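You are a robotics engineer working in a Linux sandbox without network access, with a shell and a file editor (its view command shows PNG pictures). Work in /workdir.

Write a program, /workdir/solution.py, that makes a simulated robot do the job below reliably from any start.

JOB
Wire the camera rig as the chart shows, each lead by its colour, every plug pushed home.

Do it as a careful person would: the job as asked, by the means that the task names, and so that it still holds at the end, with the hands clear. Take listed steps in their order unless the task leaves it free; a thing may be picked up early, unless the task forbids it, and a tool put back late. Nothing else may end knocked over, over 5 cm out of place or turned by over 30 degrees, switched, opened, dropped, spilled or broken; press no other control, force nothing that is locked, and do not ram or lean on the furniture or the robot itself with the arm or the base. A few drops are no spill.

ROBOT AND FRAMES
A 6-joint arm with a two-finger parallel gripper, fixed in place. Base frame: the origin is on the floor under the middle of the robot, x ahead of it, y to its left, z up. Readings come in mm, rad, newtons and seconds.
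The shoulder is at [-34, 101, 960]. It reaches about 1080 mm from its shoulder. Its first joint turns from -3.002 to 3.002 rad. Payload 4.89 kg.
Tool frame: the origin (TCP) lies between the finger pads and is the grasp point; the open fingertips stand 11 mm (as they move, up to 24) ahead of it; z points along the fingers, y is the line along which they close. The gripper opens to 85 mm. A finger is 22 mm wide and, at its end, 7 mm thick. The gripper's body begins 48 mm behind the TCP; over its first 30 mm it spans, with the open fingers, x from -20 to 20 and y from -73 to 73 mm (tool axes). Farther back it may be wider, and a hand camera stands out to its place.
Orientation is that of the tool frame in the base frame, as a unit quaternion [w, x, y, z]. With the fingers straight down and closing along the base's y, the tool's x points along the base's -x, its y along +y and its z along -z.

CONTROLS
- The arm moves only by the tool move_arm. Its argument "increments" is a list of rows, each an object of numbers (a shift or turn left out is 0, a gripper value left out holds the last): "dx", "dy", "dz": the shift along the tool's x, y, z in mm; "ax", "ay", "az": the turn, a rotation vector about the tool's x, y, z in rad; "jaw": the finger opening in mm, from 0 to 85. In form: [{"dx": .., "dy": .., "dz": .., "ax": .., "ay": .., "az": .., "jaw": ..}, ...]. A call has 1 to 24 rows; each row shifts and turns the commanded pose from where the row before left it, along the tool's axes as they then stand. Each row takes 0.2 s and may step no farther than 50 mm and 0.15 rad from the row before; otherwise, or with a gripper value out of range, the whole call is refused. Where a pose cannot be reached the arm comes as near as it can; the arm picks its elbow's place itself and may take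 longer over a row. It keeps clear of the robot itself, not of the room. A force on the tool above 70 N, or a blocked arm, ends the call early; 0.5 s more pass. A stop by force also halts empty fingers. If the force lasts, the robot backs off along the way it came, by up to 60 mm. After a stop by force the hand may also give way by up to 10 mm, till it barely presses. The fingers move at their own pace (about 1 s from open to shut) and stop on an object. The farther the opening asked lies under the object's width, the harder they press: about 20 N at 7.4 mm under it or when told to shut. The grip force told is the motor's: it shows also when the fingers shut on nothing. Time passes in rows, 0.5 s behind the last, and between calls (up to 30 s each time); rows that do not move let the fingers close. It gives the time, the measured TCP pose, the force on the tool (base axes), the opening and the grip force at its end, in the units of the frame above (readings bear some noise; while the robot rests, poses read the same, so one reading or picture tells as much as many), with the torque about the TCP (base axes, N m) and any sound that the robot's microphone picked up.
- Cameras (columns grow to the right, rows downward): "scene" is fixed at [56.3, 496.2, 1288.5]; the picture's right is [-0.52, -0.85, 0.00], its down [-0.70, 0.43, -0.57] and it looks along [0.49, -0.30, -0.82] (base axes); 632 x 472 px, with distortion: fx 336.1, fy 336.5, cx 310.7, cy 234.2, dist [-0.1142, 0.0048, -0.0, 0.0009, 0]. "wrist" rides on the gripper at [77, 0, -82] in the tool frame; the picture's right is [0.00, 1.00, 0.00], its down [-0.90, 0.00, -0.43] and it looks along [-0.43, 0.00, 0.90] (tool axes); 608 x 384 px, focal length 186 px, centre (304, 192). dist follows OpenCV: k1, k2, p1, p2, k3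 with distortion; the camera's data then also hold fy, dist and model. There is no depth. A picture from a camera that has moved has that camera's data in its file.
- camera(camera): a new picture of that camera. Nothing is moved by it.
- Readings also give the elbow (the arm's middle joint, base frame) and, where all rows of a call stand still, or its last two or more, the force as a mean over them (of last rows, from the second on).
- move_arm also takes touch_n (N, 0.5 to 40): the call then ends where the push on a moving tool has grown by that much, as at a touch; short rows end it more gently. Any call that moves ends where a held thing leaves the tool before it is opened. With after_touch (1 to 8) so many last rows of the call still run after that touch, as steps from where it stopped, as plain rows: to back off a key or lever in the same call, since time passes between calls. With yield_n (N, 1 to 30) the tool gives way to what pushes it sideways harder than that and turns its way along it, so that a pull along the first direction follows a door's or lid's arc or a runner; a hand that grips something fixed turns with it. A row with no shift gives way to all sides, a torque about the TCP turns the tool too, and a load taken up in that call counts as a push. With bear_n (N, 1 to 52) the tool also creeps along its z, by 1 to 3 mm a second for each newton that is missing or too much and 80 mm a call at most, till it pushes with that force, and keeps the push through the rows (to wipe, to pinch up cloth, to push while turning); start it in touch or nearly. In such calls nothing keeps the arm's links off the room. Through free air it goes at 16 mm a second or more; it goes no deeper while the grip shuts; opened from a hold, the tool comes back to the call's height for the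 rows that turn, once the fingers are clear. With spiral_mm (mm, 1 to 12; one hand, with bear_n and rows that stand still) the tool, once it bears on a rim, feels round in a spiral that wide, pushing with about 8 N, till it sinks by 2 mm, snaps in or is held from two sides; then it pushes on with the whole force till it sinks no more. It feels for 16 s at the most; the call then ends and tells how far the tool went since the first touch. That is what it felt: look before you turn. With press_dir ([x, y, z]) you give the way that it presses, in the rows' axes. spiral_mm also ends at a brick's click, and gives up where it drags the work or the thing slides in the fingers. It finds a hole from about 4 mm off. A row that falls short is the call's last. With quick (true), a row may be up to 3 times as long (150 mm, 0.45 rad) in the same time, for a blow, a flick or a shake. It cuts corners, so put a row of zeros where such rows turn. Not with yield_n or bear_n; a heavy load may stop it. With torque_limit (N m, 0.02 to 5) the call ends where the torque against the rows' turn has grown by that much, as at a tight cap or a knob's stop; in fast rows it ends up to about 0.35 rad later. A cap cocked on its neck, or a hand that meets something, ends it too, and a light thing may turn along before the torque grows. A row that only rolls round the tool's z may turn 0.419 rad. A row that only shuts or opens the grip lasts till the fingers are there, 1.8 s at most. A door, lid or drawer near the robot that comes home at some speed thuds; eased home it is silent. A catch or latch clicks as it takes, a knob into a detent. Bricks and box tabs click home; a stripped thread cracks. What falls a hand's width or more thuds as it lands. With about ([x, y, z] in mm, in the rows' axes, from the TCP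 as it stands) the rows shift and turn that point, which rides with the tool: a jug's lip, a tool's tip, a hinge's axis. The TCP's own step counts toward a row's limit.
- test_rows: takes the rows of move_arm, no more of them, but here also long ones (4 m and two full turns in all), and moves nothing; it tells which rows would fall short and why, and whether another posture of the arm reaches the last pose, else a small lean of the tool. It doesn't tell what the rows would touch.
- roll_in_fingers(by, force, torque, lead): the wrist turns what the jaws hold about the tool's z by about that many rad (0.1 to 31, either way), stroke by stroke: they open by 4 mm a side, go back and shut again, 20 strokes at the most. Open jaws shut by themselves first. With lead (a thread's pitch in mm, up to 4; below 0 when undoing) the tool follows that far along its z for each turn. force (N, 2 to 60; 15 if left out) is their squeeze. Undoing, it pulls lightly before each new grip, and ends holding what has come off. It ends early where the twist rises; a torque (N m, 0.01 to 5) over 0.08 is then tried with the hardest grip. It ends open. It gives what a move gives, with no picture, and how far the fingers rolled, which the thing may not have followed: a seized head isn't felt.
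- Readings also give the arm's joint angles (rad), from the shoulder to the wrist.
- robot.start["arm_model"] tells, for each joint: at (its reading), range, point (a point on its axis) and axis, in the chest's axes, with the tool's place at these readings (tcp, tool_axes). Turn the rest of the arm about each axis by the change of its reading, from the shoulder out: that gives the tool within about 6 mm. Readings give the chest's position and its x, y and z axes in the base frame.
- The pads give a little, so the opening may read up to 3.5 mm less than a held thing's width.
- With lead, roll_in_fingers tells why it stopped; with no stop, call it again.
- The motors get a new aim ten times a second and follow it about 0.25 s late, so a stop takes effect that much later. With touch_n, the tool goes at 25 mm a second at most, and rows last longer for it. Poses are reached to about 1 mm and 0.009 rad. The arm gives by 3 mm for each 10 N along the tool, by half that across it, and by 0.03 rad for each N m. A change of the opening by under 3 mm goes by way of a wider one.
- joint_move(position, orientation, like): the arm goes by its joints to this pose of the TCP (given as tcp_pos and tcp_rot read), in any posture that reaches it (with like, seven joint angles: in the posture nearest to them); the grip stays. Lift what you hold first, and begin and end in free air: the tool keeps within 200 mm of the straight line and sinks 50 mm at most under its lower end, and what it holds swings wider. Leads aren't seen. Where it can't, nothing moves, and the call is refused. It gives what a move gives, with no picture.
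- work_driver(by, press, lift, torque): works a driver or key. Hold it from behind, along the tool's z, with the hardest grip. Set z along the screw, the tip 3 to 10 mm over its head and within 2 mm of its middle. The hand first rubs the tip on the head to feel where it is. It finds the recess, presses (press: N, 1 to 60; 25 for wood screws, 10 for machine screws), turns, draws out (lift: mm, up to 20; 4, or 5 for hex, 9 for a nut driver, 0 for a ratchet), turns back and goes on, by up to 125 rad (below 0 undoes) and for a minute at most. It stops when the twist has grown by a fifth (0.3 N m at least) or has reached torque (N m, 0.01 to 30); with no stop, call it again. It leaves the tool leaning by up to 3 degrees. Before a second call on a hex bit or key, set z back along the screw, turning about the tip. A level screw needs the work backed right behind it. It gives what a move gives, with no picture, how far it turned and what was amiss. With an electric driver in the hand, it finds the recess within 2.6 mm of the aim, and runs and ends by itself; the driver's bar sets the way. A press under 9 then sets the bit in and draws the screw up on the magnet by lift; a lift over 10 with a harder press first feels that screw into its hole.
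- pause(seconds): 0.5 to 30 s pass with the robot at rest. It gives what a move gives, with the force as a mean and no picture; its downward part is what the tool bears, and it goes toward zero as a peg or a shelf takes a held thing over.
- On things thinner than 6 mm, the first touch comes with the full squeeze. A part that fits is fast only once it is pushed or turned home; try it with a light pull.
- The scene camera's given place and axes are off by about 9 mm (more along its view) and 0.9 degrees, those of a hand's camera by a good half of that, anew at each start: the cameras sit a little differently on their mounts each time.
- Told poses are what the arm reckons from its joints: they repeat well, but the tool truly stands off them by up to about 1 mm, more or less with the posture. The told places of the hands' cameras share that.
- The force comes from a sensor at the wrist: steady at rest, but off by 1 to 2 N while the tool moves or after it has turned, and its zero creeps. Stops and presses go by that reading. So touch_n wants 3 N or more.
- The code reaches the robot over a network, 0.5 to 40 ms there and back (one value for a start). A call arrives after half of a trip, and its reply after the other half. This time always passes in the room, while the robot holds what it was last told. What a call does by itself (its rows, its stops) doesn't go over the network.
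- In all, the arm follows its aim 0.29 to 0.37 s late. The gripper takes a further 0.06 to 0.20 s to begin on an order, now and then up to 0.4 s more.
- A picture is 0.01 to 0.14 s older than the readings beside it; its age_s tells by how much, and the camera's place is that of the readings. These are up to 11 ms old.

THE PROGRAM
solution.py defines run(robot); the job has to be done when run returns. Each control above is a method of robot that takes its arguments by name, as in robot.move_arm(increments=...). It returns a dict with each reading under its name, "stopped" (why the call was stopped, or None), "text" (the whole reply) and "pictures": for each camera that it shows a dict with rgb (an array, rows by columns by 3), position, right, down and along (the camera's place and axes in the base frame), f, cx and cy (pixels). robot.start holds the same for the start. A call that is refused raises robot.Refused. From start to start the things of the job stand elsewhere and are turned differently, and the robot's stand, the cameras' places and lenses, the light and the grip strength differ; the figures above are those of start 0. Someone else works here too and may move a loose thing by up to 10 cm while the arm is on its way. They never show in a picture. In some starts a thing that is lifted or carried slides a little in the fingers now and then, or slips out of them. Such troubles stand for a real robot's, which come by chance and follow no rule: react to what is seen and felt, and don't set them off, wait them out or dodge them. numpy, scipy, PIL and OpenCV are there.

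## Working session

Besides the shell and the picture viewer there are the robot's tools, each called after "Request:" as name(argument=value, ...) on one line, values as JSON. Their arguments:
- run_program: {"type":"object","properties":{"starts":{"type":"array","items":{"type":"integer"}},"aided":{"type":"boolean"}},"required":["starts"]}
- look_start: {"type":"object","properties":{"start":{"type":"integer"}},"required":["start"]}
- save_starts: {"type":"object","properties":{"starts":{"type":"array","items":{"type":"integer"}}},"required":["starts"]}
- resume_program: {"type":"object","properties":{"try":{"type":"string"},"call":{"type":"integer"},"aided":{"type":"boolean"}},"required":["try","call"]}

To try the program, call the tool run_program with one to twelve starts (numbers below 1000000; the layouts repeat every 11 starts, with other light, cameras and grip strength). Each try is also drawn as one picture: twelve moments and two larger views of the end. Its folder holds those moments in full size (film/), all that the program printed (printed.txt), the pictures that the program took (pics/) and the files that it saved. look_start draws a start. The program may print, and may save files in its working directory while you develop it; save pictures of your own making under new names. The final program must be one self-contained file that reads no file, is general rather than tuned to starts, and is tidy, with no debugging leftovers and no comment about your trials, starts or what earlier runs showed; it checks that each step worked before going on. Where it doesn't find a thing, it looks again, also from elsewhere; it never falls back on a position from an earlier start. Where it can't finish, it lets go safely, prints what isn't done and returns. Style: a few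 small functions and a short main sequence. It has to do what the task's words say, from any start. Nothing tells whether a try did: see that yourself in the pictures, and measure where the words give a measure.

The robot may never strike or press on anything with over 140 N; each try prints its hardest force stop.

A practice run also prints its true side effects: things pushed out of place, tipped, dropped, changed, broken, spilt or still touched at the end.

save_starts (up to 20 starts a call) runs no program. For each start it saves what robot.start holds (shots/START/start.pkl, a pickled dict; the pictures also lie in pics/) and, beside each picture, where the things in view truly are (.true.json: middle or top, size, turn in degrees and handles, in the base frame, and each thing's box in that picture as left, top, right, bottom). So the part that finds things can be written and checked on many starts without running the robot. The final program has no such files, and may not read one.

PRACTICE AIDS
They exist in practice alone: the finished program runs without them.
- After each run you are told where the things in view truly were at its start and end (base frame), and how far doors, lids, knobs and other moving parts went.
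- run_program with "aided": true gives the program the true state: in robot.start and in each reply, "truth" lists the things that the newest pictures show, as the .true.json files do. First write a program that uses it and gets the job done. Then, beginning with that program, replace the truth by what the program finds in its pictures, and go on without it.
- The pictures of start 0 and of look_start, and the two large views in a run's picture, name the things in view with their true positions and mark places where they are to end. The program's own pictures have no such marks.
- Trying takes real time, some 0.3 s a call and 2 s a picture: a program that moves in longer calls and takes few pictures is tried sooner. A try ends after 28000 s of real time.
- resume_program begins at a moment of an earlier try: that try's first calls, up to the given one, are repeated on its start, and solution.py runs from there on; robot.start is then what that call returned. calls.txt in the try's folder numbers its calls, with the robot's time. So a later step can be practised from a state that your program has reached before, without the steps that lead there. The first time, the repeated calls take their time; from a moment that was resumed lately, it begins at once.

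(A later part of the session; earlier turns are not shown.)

View /workdir/v/a.png

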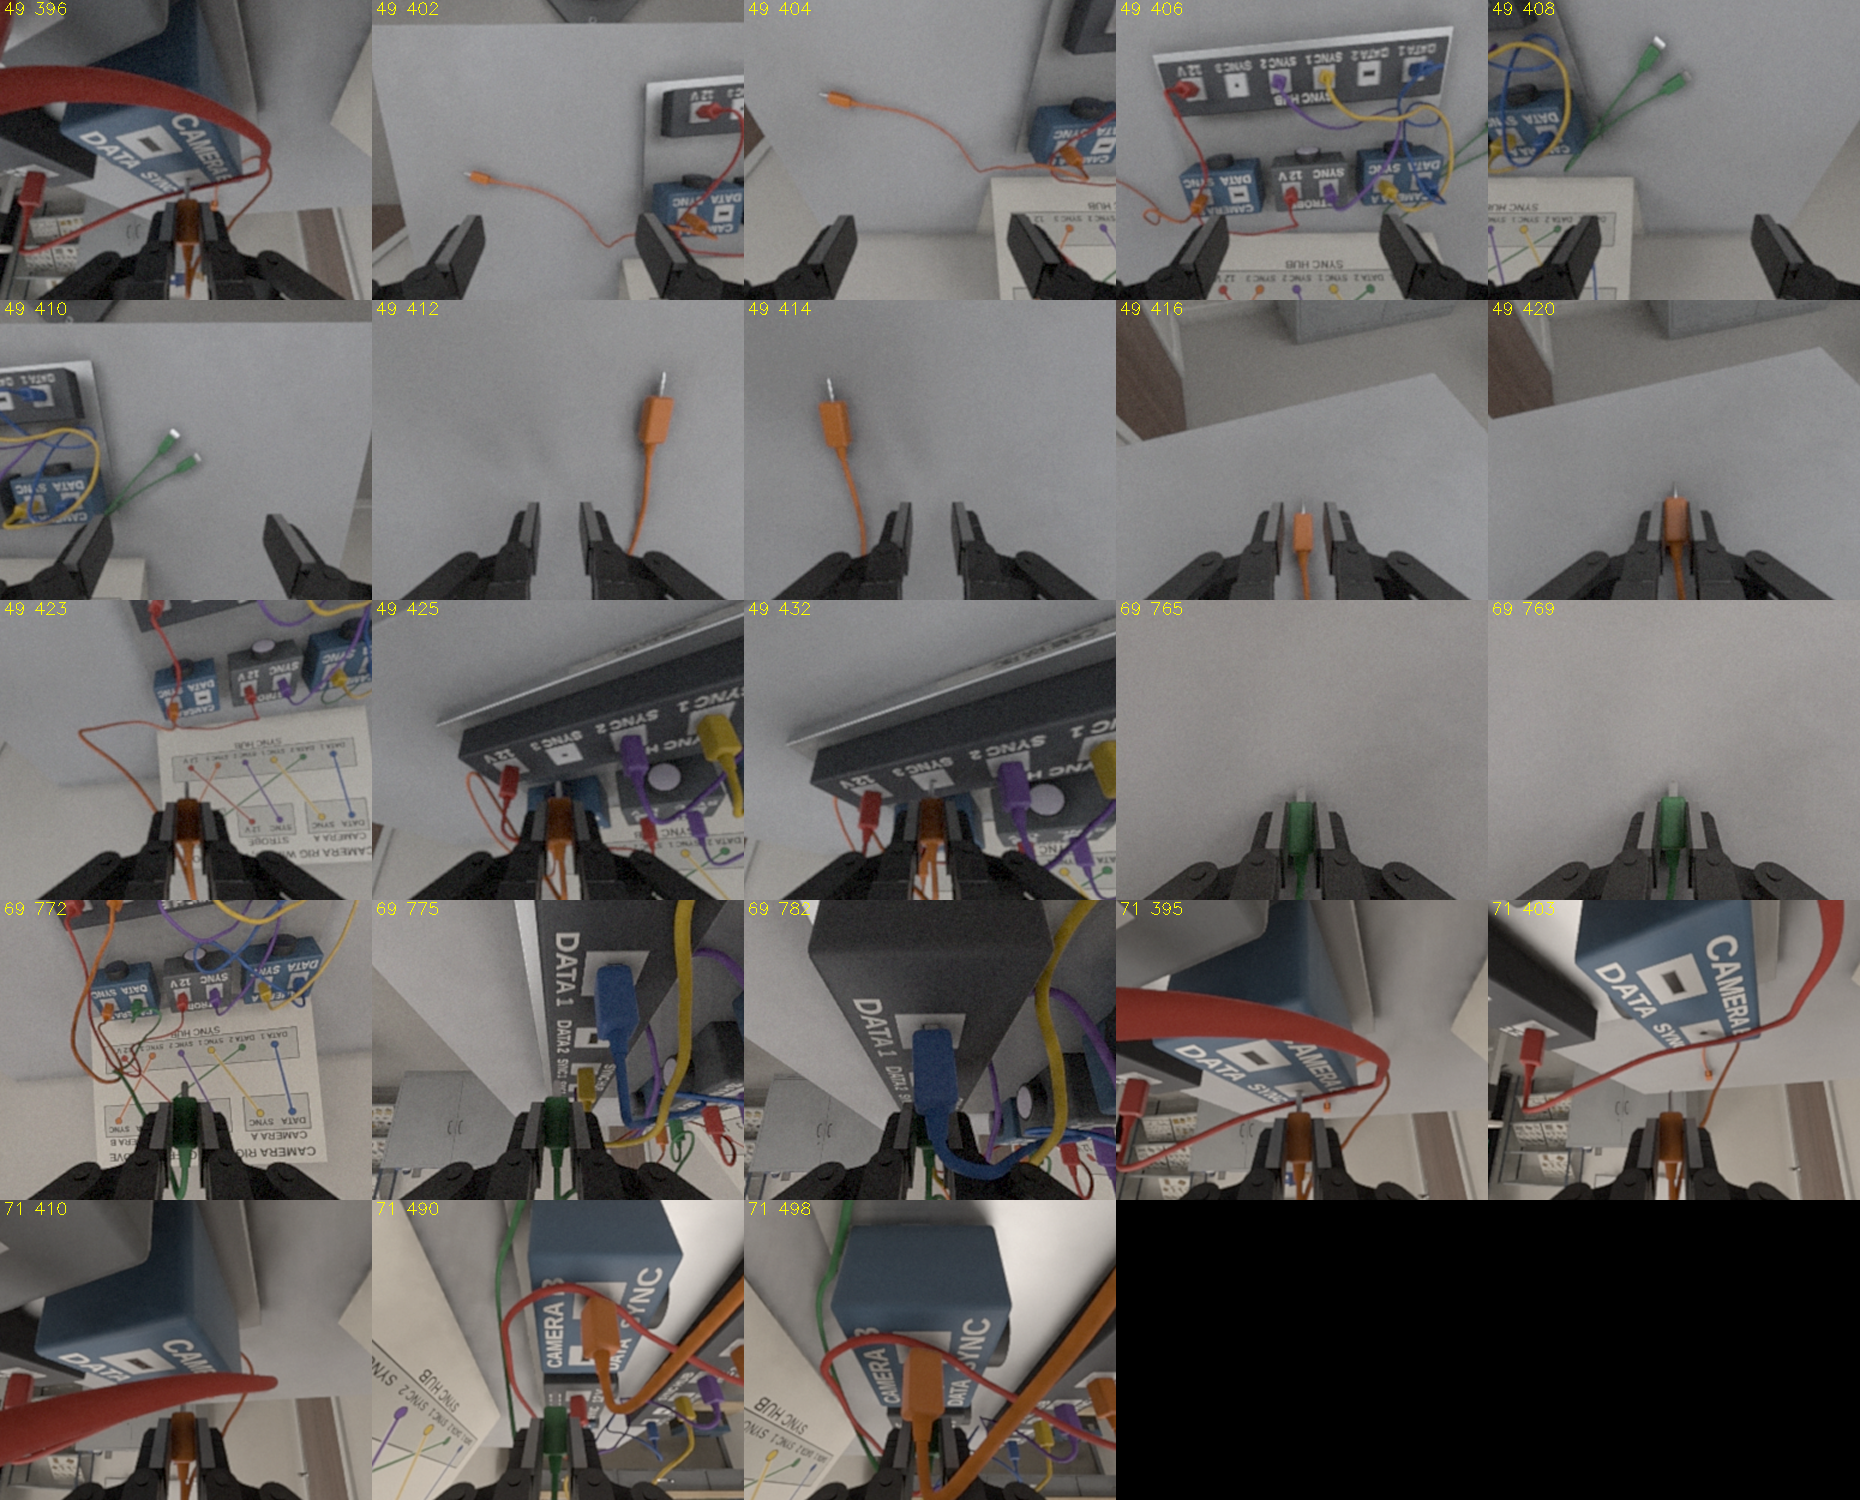

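```bash
cd /workdir; wc -l src/*.py; cat src/a_head.py src/b_arm.py
```

```text
   61 src/a_head.py
  125 src/b_arm.py
  116 src/c_rig.py
  128 src/d_scene.py
   28 src/dev.py
  279 src/e_plugs.py
  300 src/f_plan.py
  512 src/g_do.py
 1549 total
"""Wire the camera rig as its chart shows.

Lengths are in mm, angles in rad.  A tool pose is (x, y, z, yaw, lean): at yaw 0 the hand
camera is on the robot's side, and a positive lean tips the hand away from its camera.
"""
from contextlib import contextmanager, suppress

import cv2
import numpy as np
from scipy.ndimage import map_coordinates
from scipy.optimize import least_squares
from scipy.spatial import cKDTree
from scipy.spatial.transform import Rotation

UP = np.array([0.0, 0.0, 1.0])
SHOULDER = np.array([60.0, 0.0, 960.0])
FINGER_REACH, FINGER_HALF = 24.0, 11.0
WIDE, AJAR = 85.0, 23.0
STEPS = 45

# The rig, from the middle of the hub's top: x towards the devices, y to the left.
SOCKETS = np.array([[0, y, 0] for y in (125, 75, 25, -25, -75, -125)]
                   + [[130, y, 20.2] for y in (142, 94, 24, -24, -94, -142)], float)
SQUARE = 23.7
WHITE_SPOTS = np.array([[x, y, 0] for x in (-7, 7) for y in (-7, 7)])
HUB_HEIGHT = 44.0
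RIG_BOXES = np.array([[[-44, -182, -50], [178, 182, -37]],     # plate
                      [[-30, -159, -50], [30, 159, 0]],        # hub
                      [[99, -48, -50], [162, 48, 20]],         # strobe
                      [[99, 69, -50], [162, 167, 20]],         # cameras
                      [[99, -167, -50], [162, -69, 20]],
                      [[82, -140, -30], [99, 140, 10]]], float)  # lenses
TABLE_DEPTH, TABLE_HALF = 550, 550
CHART_FOOT, CHART_HALF, CHART_TOP, CHART_LEAN = 330, 212, 265, 0.53

HUES = {"red": (-15, 11), "orange": (11, 33), "yellow": (33, 65),
        "green": (95, 165), "blue": (203, 240), "purple": (245, 295)}
BLADED = ("blue", "green")
PIN_LENGTH = {"red": 9, "orange": 14, "yellow": 14, "green": 9, "blue": 9, "purple": 14}
PIN_SPAN = {"red": 3.2, "orange": 2.2, "yellow": 2.2, "green": 6.5, "blue": 6.5, "purple": 2.2}


def turn(x=0.0, y=0.0, z=0.0):
    return Rotation.from_rotvec([x, y, z]).as_matrix()


def wrap(angle):
    return (angle + np.pi) % (2 * np.pi) - np.pi


def excess(value, limit):
    return np.clip(np.subtract(value, limit), 0, None)


def flat(angle):
    return np.array([np.cos(angle), np.sin(angle), 0.0])


def tool_axes(pose):
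    return turn(z=pose[3]) @ turn(y=pose[4]) @ np.diag([-1.0, 1.0, -1.0])


# ---------------------------------------------------------------- the arm and its camera

class View:
    """A picture with the true place and axes of the camera that took it."""

    def __init__(self, picture, mount):
        self.rgb = picture["rgb"].astype(np.float32)
        self.f = picture["f"]
        self.middle = np.array([picture["cx"], picture["cy"]]) - 0.5
        self.told = (np.array(picture["position"]),
                     np.column_stack([picture["right"], picture["down"], picture["along"]]))
        self.remount(mount)

    def remount(self, mount):
        place, axes = self.told
        self.place, self.axes = place + axes @ mount[:3], axes @ turn(*mount[3:6])

    def pixels(self, points):
        d = (np.asarray(points) - self.place) @ self.axes
        return d[..., :2] / np.maximum(d[..., 2:], 1.0) * self.f + self.middle

    def rays(self, pixels):
        d = (np.asarray(pixels, float) - self.middle) / self.f
        return np.concatenate([d, np.ones_like(d[..., :1])], -1) @ self.axes.T

    def on_level(self, pixels, z):
        d = self.rays(pixels)
        return self.place + d * (z - self.place[2]) / d[..., 2:]


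def sample(image, pixels, outside=0.0):
    return map_coordinates(image, [pixels[..., 1], pixels[..., 0]], order=1, cval=outside)


class Mishap(Exception):
    """The arm was stopped, or what it held has left the fingers."""


class Arm:
    """Moves the tool through poses and keeps the newest readings."""

    def __init__(self, robot):
        self.robot = robot
        self.mount, self.aim, self.pops = np.zeros(6), np.eye(3), 0
        self.read(robot.start)

    def read(self, reply):
        w, x, y, z = reply["tcp_rot"]
        self.reply, self.width, self.stop = reply, reply["width"], reply.get("stopped") or ""
        self.place = np.array(reply["tcp_pos"], float)
        self.axes = Rotation.from_quat([x, y, z, w]).as_matrix()
        self.short, self.heard = "out of reach" in reply.get("text", ""), str(reply.get("heard"))
        self.pops += self.heard.count("pop")
        if self.short or "measured" in self.stop or np.abs(self.axes - self.aim).max() > 0.04:
            self.aim = self.axes
        side = self.aim[:, 1]
        yaw = np.arctan2(-side[0], side[1])
        lean = np.arctan2(-self.aim[:, 2] @ flat(yaw), -self.aim[2, 2])
        about = reply["joint angles"][0] - reply["joint angles"][6]
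        self.pose = np.array([*self.place, about + wrap(yaw - about), lean])

    def rows(self, poses):
        rows, place = [], self.place
        for pose in poses:
            goal = tool_axes(pose)
            change = [*(self.aim.T @ (pose[:3] - place)), *Rotation.from_matrix(self.aim.T @ goal).as_rotvec()]
            rows.append(dict(zip(("dx", "dy", "dz", "ax", "ay", "az"), map(float, change))))
            place, self.aim = pose[:3], goal
        return rows

    def move(self, *poses, step=46.0, jaw=None, rest=0, **options):
        """Go through the poses, as near as the arm reaches, and rest for so many rows; False at a touch."""
        poses, shortfalls = [*poses, *poses[-1:] * rest], 0
        while poses and shortfalls < 8:
            poses = between([self.pose, *poses], step)
            rows = self.rows(poses[:24])
            if jaw is not None:
                rows[0]["jaw"] = jaw
            self.read(self.robot.move_arm(increments=rows, **options))
            if "as much as was asked" in self.stop:
                return False
            if self.stop:
                raise Mishap(self.stop)
            shortfalls += self.short
            done = np.argmin([stride(pose - self.pose) for pose in poses[:24]]) + 2 if self.short else 24
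            poses = poses[done:]
        return True

    def jaw(self, opening):
        self.read(self.robot.move_arm(increments=[{"jaw": opening}]))

    def feel_in(self):
        """Bear straight down, feel round for a hole and push into it."""
        self.read(self.robot.move_arm(increments=[{"dx": 0.0}] * 3, bear_n=22, spiral_mm=5,
                                      press_dir=(-self.axes[2]).tolist()))

    def look(self):
        return View(self.robot.camera(camera="wrist")["pictures"]["wrist"], self.mount)

    @contextmanager
    def guarded(self):
        """After a mishap, open the fingers and raise the hand as far as it goes freely."""
        try:
            yield
        except (Mishap, self.robot.Refused):
            print("   mishap", str(__import__("sys").exc_info()[1])[:60])  # DEV
            self.jaw(AJAR + 9)
            with suppress(Mishap):
                self.move(raised(self.pose, 60), step=15, touch_n=15)


def stride(change):
    """The length of a change of pose, with 0.0028 rad counting as a mm."""
    return max(np.linalg.norm(change[:3]), np.linalg.norm(change[3:]) / 0.0028)


def between(poses, step):
    """The poses after the first, filled in to steps of that length."""
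    filled = []
    for a, b in zip(poses, poses[1:]):
        change = np.asarray(b, float) - a
        count = max(1, int(np.ceil(stride(change) / step - 0.05)))
        filled += [a + change * (k + 1) / count for k in range(count)]
    return filled
```

```bash
cd /workdir; cat src/f_plan.py
```

```text
# ---------------------------------------------------------------- reach and clearance

def arm_links(pose):
    """The wrist's and the forearm's joints at a pose, or None where the arm can't take it."""
    axes = tool_axes(pose)
    wrist = pose[:3] - 242.1 * axes[:, 2]
    x, y, z = wrist - SHOULDER
    if np.hypot(x, y) < 290:
        return None
    pan = np.arctan2(y, x) - np.arcsin(134 / np.hypot(x, y))
    tip, swing, spin = Rotation.from_matrix(turn(z=pose[3] - pan) @ turn(y=pose[4])).as_euler("YXZ")
    link = 100 * (np.cos(tip) * flat(pan) - np.sin(tip) * UP)
    out, up = (wrist - link - SHOULDER) @ flat(pan), z - link[2]
    if not 260 < np.hypot(out, up) < 800 or abs(spin) > 2.96 or abs(pose[3] - pan - spin) > 2 or abs(swing) > 1.25:
        return None
    bend = np.arccos((out ** 2 + up ** 2 - 425 ** 2 - 392 ** 2) / (2 * 425 * 392))
    lift = np.arctan2(out, up) - np.arctan2(392 * np.sin(bend), 425 + 392 * np.cos(bend))
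    if not -1.0 < lift + bend - tip < 4.6:
        return None
    elbow = SHOULDER + 425 * (np.sin(lift) * flat(pan) + np.cos(lift) * UP)
    forearm = wrist - link - 127 * flat(pan + np.pi / 2)
    return np.array([wrist - link, forearm, 0.75 * forearm + 0.25 * elbow, (forearm + elbow) / 2])


def hand_balls(opening):
    """Balls (x, y, z, radius) in the tool frame that fill the hand; the first twelve are the fingers."""
    half = opening / 2
    fingers = [[x, side * (half + 3.5), z, 4] for x in (-7.5, 7.5) for side in (-1, 1) for z in (20, 5, -10)]
    links = [[0, side * y, z, r] for side in (-1, 1)
             for y, z, r in ((half + 14, -26, 16), (half / 2 + 34, -48, 17), (46, -72, 22))]
    body = [[0, 0, -64, 24], [0, 0, -100, 40], [0, 0, -140, 42], [0, 0, -190, 46], [0, 0, -242, 64]]
    fittings = [[86, 0, -92, 28], [55, 0, -112, 22], [-41, 0, -93, 18], [-41, 13, -111, 14], [-41, -13, -111, 14]]
    return np.array(fingers + links + body + fittings, float)


def clearance(scene, pose, opening, cables=0.0):
    """The least gap between the robot and the fixed things; below zero where the pose won't do.

    Plugs in their sockets count as fixed, with `cables` mm of their cables, which arch towards the other row.
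    """
    links, balls = arm_links(pose), hand_balls(opening)
    places, radii = balls[:, :3] @ tool_axes(pose).T + pose[:3], balls[:, 3]
    if links is not None:
        places, radii = np.vstack([places, links]), np.concatenate([radii, [64, 60, 48, 48]])
    posts = [[SOCKETS[k] - [8 + cables * (k > 5), 8, 0], SOCKETS[k] + [8 + cables * (k < 6), 8, 38 + cables]]
             for k in scene.plugged]
    gaps = np.minimum(scene.rig_distance(places, np.array([*RIG_BOXES, *posts])),
                      np.minimum(scene.chart_distance(places), scene.front + TABLE_DEPTH - places[:, 0]) - 10)
    gaps[12:] = np.minimum(gaps[12:], places[12:, 2] - scene.table)
    return min((gaps - radii).min(), -1 if links is None else np.inf)


def with_yaws(pose):
    """The same pose with each winding of the wrist."""
    return [np.array([*pose[:3], wrap(pose[3]) + k * 2 * np.pi, pose[4]]) for k in (0, -1, 1)]


def best_winding(scene, pose, opening, cables=0.0):
    """The pose, wound so that the wrist can take it, and its clearance."""
    return max(((p, clearance(scene, p, opening, cables)) for p in with_yaws(pose)), key=lambda pair: pair[1])


def raised(pose, by):
    return np.asarray(pose, float) + [0, 0, by, 0, 0]


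def moved(pose, by, heading):
    return pose + [*by * flat(heading), 0, 0]


def least_gap(scene, way, opening):
    return min(clearance(scene, pose, opening, 35) for pose in between(way, 35))


def route(scene, start, goal, opening, height):
    """Poses that lead up from the start, across at least that high over the table, and down to the goal."""
    ways = []
    for extra in (0, 50, 110):
        z = max(start[2], goal[2], scene.table + height) + extra
        first, last = raised(start, z - start[2]), raised(goal, z - goal[2])
        upright = [np.array([*first[:4], 0]), np.array([*last[:4], 0])]
        nearer = [p - [70, 0, 0, 0, 0] for p in upright]
        front = [np.array([min(p[0], scene.origin[0] + 40), *p[1:]]) for p in upright]
        home = np.array([scene.origin[0], (first[1] + last[1]) / 2, z, (first[3] + last[3]) / 2, 0])
        ways += [[first, *via, last] for via in ([], upright[:1], upright[1:], upright, nearer, [home], front)]
    enough = min(10, *(clearance(scene, pose, opening, 35) for pose in ways[0])) - 0.5
    gaps = []
    for way in ways:
        gaps.append(least_gap(scene, way, opening))
        if gaps[-1] > max(enough, 0):
            break
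    return [*ways[np.argmax(gaps)], goal]


def travel(arm, scene, goal, opening, height):
    """Take the empty hand to a pose, over the rig's cables where it has to cross them."""
    goal = best_winding(scene, np.array(goal, float), opening)[0]
    if scene.rig_distance(np.linspace(arm.place, goal[:3], 20) * [1, 1, 0] + scene.table * UP).min() < 40:
        height = max(height, 185)
    arm.move(*route(scene, arm.pose, goal, opening, height), jaw=opening, rest=1)


def carry(arm, scene, lift, *poses, **options):
    """Lift what is held, and go through the poses: straight, or else round what is in the way."""
    way = [raised(arm.pose, lift)]
    for pose in poses:
        way += [pose] if least_gap(scene, [way[-1], pose], AJAR) > 0 else route(scene, way[-1], pose, AJAR, 0)
    arm.move(*way, **options)


class Hold:
    """How a plug sits in the fingers."""

    def __init__(self, plug, place, axes, view=None):
        self.colour, self.seen, self.view = plug.colour, plug, view
        self.on_edge = self.home = None
        self.measure(plug, place, axes)

    def measure(self, plug, place, axes):
        self.place, pin = axes.T @ (plug.place - place) * [1, 0, 1], axes.T @ plug.axes[:, 0] * [1, 0, 1]
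        self.reversed = pin[0] < 0
        self.lean = np.arctan2(pin[2], abs(pin[0])) * (-1 if self.reversed else 1)
        self.tip = self.place + (13 + PIN_LENGTH[plug.colour]) * pin / np.linalg.norm(pin)

    def lying(self, place, heading):
        """The tool pose at which the plug lies level there."""
        pose = np.array([0, 0, 0, heading + (0 if self.reversed else np.pi), self.lean])
        pose[:3] = place - tool_axes(pose) @ self.place
        return pose

    def upright(self, tip, yaw):
        """The tool pose at which the plug points down with its tip there."""
        pose = np.array([0, 0, 0, yaw, self.lean - np.pi / 2])
        pose[:3] = tip - tool_axes(pose) @ self.tip
        return pose


def finger_drop(lean):
    """How far the fingers reach below the tool's origin."""
    return FINGER_REACH * np.cos(lean) + FINGER_HALF * np.sin(abs(lean))


def grip_pose(plug, lean, reverse=False, under=4.5):
    """The tool pose with the finger ends behind the body's front and that far under its middle."""
    angle = lean + plug.dip
    ahead = 9 - FINGER_REACH * np.sin(angle) - FINGER_HALF * np.cos(angle) if lean else -1.0
    place = plug.place + ahead * flat(plug.heading)
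    place[2] += finger_drop(lean) - under
    return np.array([*place, plug.heading + (0 if reverse else np.pi), lean])


def entry_yaw(scene, hold, socket, on_edge, wish=0.0):
    """The best yaw of the hand for pushing the held plug into a socket, and the clearance there."""
    turns = np.arange(-6, 7) * np.pi / 8
    if hold.colour in BLADED:
        turns = np.array([-np.pi / 2, np.pi / 2] if on_edge else [0.0])
    home = scene.sockets[socket] - (PIN_LENGTH[hold.colour] - 4) * UP

    def gaps(yaw):
        return [clearance(scene, hold.upright(home, yaw), AJAR, cables) for cables in (0, 35)]

    def merit(yaw):
        hard, soft = gaps(yaw)
        return 5 * min(hard, 5) + min(soft, 5) - 4 * abs(yaw - wish)

    yaw = max(scene.yaw + turns, key=merit)
    return yaw, gaps(yaw)[0]


def tilt_for(scene, plug):
    """A lean of the hand at which it can grip the plug and also push it into its next socket, or None."""
    socket = scene.empty_sockets(plug.colour)[0]
    for lean in (1.05, 0.92, 0.8):
        pose, gap = best_winding(scene, grip_pose(plug, lean), AJAR, 25)
        if gap > 6 and clearance(scene, raised(pose, 70), AJAR) > 0:
            hold = Hold(plug, pose[:3], tool_axes(pose))
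            if all(entry_yaw(scene, hold, socket, on_edge)[1] > 1 for on_edge in {True, plug.colour not in BLADED}):
                return lean
    return None


def table_spots(scene):
    xs, ys = np.arange(40.0, 350, 12), np.arange(-500.0, 501, 12)
    return np.array([[scene.front + x, scene.middle + y, scene.table + 7] for x in xs for y in ys])


def resting_places(scene, leads, plug):
    """The plug as it could be laid on free parts of the table, the best first; headings count on from its own."""
    space, spots = leads.space(plug.colour, plug), table_spots(scene)
    slack = 160 if scene.filled_sockets(plug.colour) else np.inf
    spots = spots[(space(spots) > 10) & (np.linalg.norm(spots - plug.place, axis=1) < slack)]
    choices = []
    for change in np.arange(-9, 10) * 0.3:
        way = flat(plug.heading + change)
        merit = np.min([space(spots + 12 * way) + 4, space(spots - 5 * way), space(spots - 25 * way) + 4,
                        np.full(len(spots), 30)], 0)
        merit -= 0.05 * np.linalg.norm(spots - plug.place, axis=1) + 4 * abs(change)
        merit += 0.2 * np.minimum(scene.edge_distance(spots), 80)
        for socket in scene.filled_sockets(plug.colour):
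            tail = spots - 45 * way - scene.sockets[socket]
            length = np.linalg.norm(tail[:, :2], axis=1)
            merit -= excess(length, 255) + 20 * excess(-0.2, tail @ way / length)
        for earlier in scene.rests[plug.colour]:
            merit -= 0.3 * excess(50, np.linalg.norm(spots - earlier, axis=1))
        choices += [(merit[k], spots[k], change) for k in np.argsort(-merit)[:150]]
    choices.sort(key=lambda choice: -choice[0])
    return (Plug(plug.colour, [*place, plug.heading + change, 0, 0]) for _, place, change in choices)


def plan_shift(scene, leads, plug):
    """How to take a plug from above and where to lay it: reversed or not, the plug laid, the yaw and the lean."""
    for reverse in (False, True):
        pose, gap = best_winding(scene, grip_pose(plug, 0, reverse), AJAR, 20)
        for laid in resting_places(scene, leads, plug) if gap > 1 else ():
            change = laid.state[3] - plug.heading
            above = np.array([*laid.place + 20 * UP, pose[3] + change, 0])
            if (abs(change) > 0.8 or not reverse) and clearance(scene, above, AJAR, 35) > 8:
                lean = tilt_for(scene, laid)
                leaning = (np.array([*grip_pose(laid, tilt)[:3], above[3], tilt]) for tilt in np.linspace(0, lean or 0, 5))
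                if lean and (reverse or all(clearance(scene, tilted, AJAR, 25) > 6 for tilted in leaning)):
                    return reverse, laid, above[3], lean
    return None


def hemmed_in(scene, plug, ahead=0):
    """Whether the fixed things leave the hand no room to come down on a plug, or that far ahead of it."""
    poses = (moved(grip_pose(plug, 0, reverse), ahead, plug.heading) for reverse in (False, True))
    return bool(max(best_winding(scene, pose, AJAR)[1] for pose in poses) < 1)


def way_in(scene, views, plug):
    """How far ahead of a plug the fingers have room to come down, to slide along it from there."""
    def cost(ahead):
        high, low = (crowding(scene, views, plug, (ahead - 12, ahead + 11), heights) for heights in ((1, 5), (-5,)))
        return high + (0.5 * low + 0.0015 * abs(ahead) + hemmed_in(scene, plug, ahead)) * (ahead != 0)

    return min(range(-40, 41, 8), key=cost)


def landing_place(scene, leads, colour):
    """Where a lead's second plug can lie while the first goes into its device: a merit and the place."""
    spots = table_spots(scene)
    local, away = scene.local(spots), spots - scene.sockets[scene.wiring[colour][0]]
    merit = np.minimum(leads.space(colour)(spots), 50)
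    merit -= excess(np.abs(np.linalg.norm(away[:, :2], axis=1) - 285), 25) + excess(290, np.abs(local[:, 1]))
    merit -= excess(120, scene.chart_distance(spots + 70 * UP)) + excess(np.hypot(spots[:, 0], spots[:, 1]), 900)
    merit -= 0.15 * np.abs(local[:, 0] - 60) + 0.01 * excess(110, scene.edge_distance(spots)) ** 2
    for earlier in scene.landings[colour]:
        merit -= 0.4 * excess(100, np.linalg.norm(spots - earlier, axis=1))
    return merit.max(), spots[merit.argmax()]


def aloft(scene, place, height, yaw, lean):
    """A pose that high over the table and within reach, for a cable to hang down over a place."""
    outward = np.arctan2(place[1], place[0])
    for nearer in (*sorted(range(-100, 200, 20), key=abs), 0):
        for part in (0, 0.3, 0.6, 1):
            turned = yaw + part * (outward - yaw)
            pose = np.array([*place + (scene.table + height - place[2]) * UP, turned, lean])
            pose[:3] -= nearer * flat(outward) + 52 * flat(turned) * bool(lean)
            if arm_links(pose) is not None:
                return pose
    return pose


def cable_places(scene, leads, colour):
    """Places where a lead's cable could be taken from above, with its heading there, the best first."""
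    view = leads.views[len(leads.views) // 2]
    seen = {}
    for other in HUES:
        points, boxes = scene.surface(view, np.argwhere(colour_maps(scene, view)[other] > 0.6)[:, ::-1].astype(float), 3)
        on_rig = (boxes >= 0) & ((other != "blue") | (boxes < 3)) & scene.before_chart(view, points)
        seen[other] = np.vstack([leads.points[other], points[on_rig]])
    own, others = seen.pop(colour), np.vstack(list(seen.values()))
    plugs = np.vstack([SHOULDER, *(thick_places(scene, view, colour) for view in leads.views)])
    choices = []
    for place in own[::max(1, len(own) // 250)]:
        near = own[np.linalg.norm(own - place, axis=1) < 13]
        spread, axes = np.linalg.eigh(np.cov(near[:, :2].T, ddof=0))
        if spread[0] < 16 and spread[1] > 30:
            place, heading = near.mean(0), np.arctan2(axes[1, 1], axes[0, 1])
            mine, theirs = (np.abs((points - place) @ turn(z=heading)) for points in (own, others))
            taken = np.sum((mine[:, 0] < 15) & (np.abs(mine[:, 1] - 14) < 8)) + np.sum((theirs[:, :2] < [15, 22]).all(1))
            from_plug = np.linalg.norm(plugs - place, axis=1).min()
            cost = taken + 3 * max(spread[0] - 5, 0) + 0.1 * (place[2] - scene.table)
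            choices.append((cost + 0.05 * min(abs(from_plug - 55), 120) + 3 * max(30 - from_plug, 0), place, heading))
    return [(place, heading) for _, place, heading in sorted(choices, key=lambda choice: choice[0])]


def free_stretch(scene, leads, colour):
    """The near and the far end of a free stretch of the table, with room for a lead's slack beyond them."""
    spots, space = table_spots(scene), leads.space(colour)
    ways = np.array([flat(angle) for angle in np.arange(-3, 4) * np.pi / 9])
    lines = (spots[:, None, None] + np.array([-100, 0, 90, 180, 280])[:, None] * ways[:, None]).reshape(-1, 5, 3)
    lines = lines[(scene.edge_distance(lines) > [70, 145, 145, 130, 70]).all(1)]
    free = space(lines)
    merit = np.minimum(free, 70) @ [0.5, 1, 1, 0.5, 0.3] + free.min(1)
    merit -= excess(np.linalg.norm(lines[:, 3, :2], axis=1), 930) + 3 * excess(30, scene.rig_distance(lines)).sum(1)
    return lines[merit.argmax(), [1, 3]]
```

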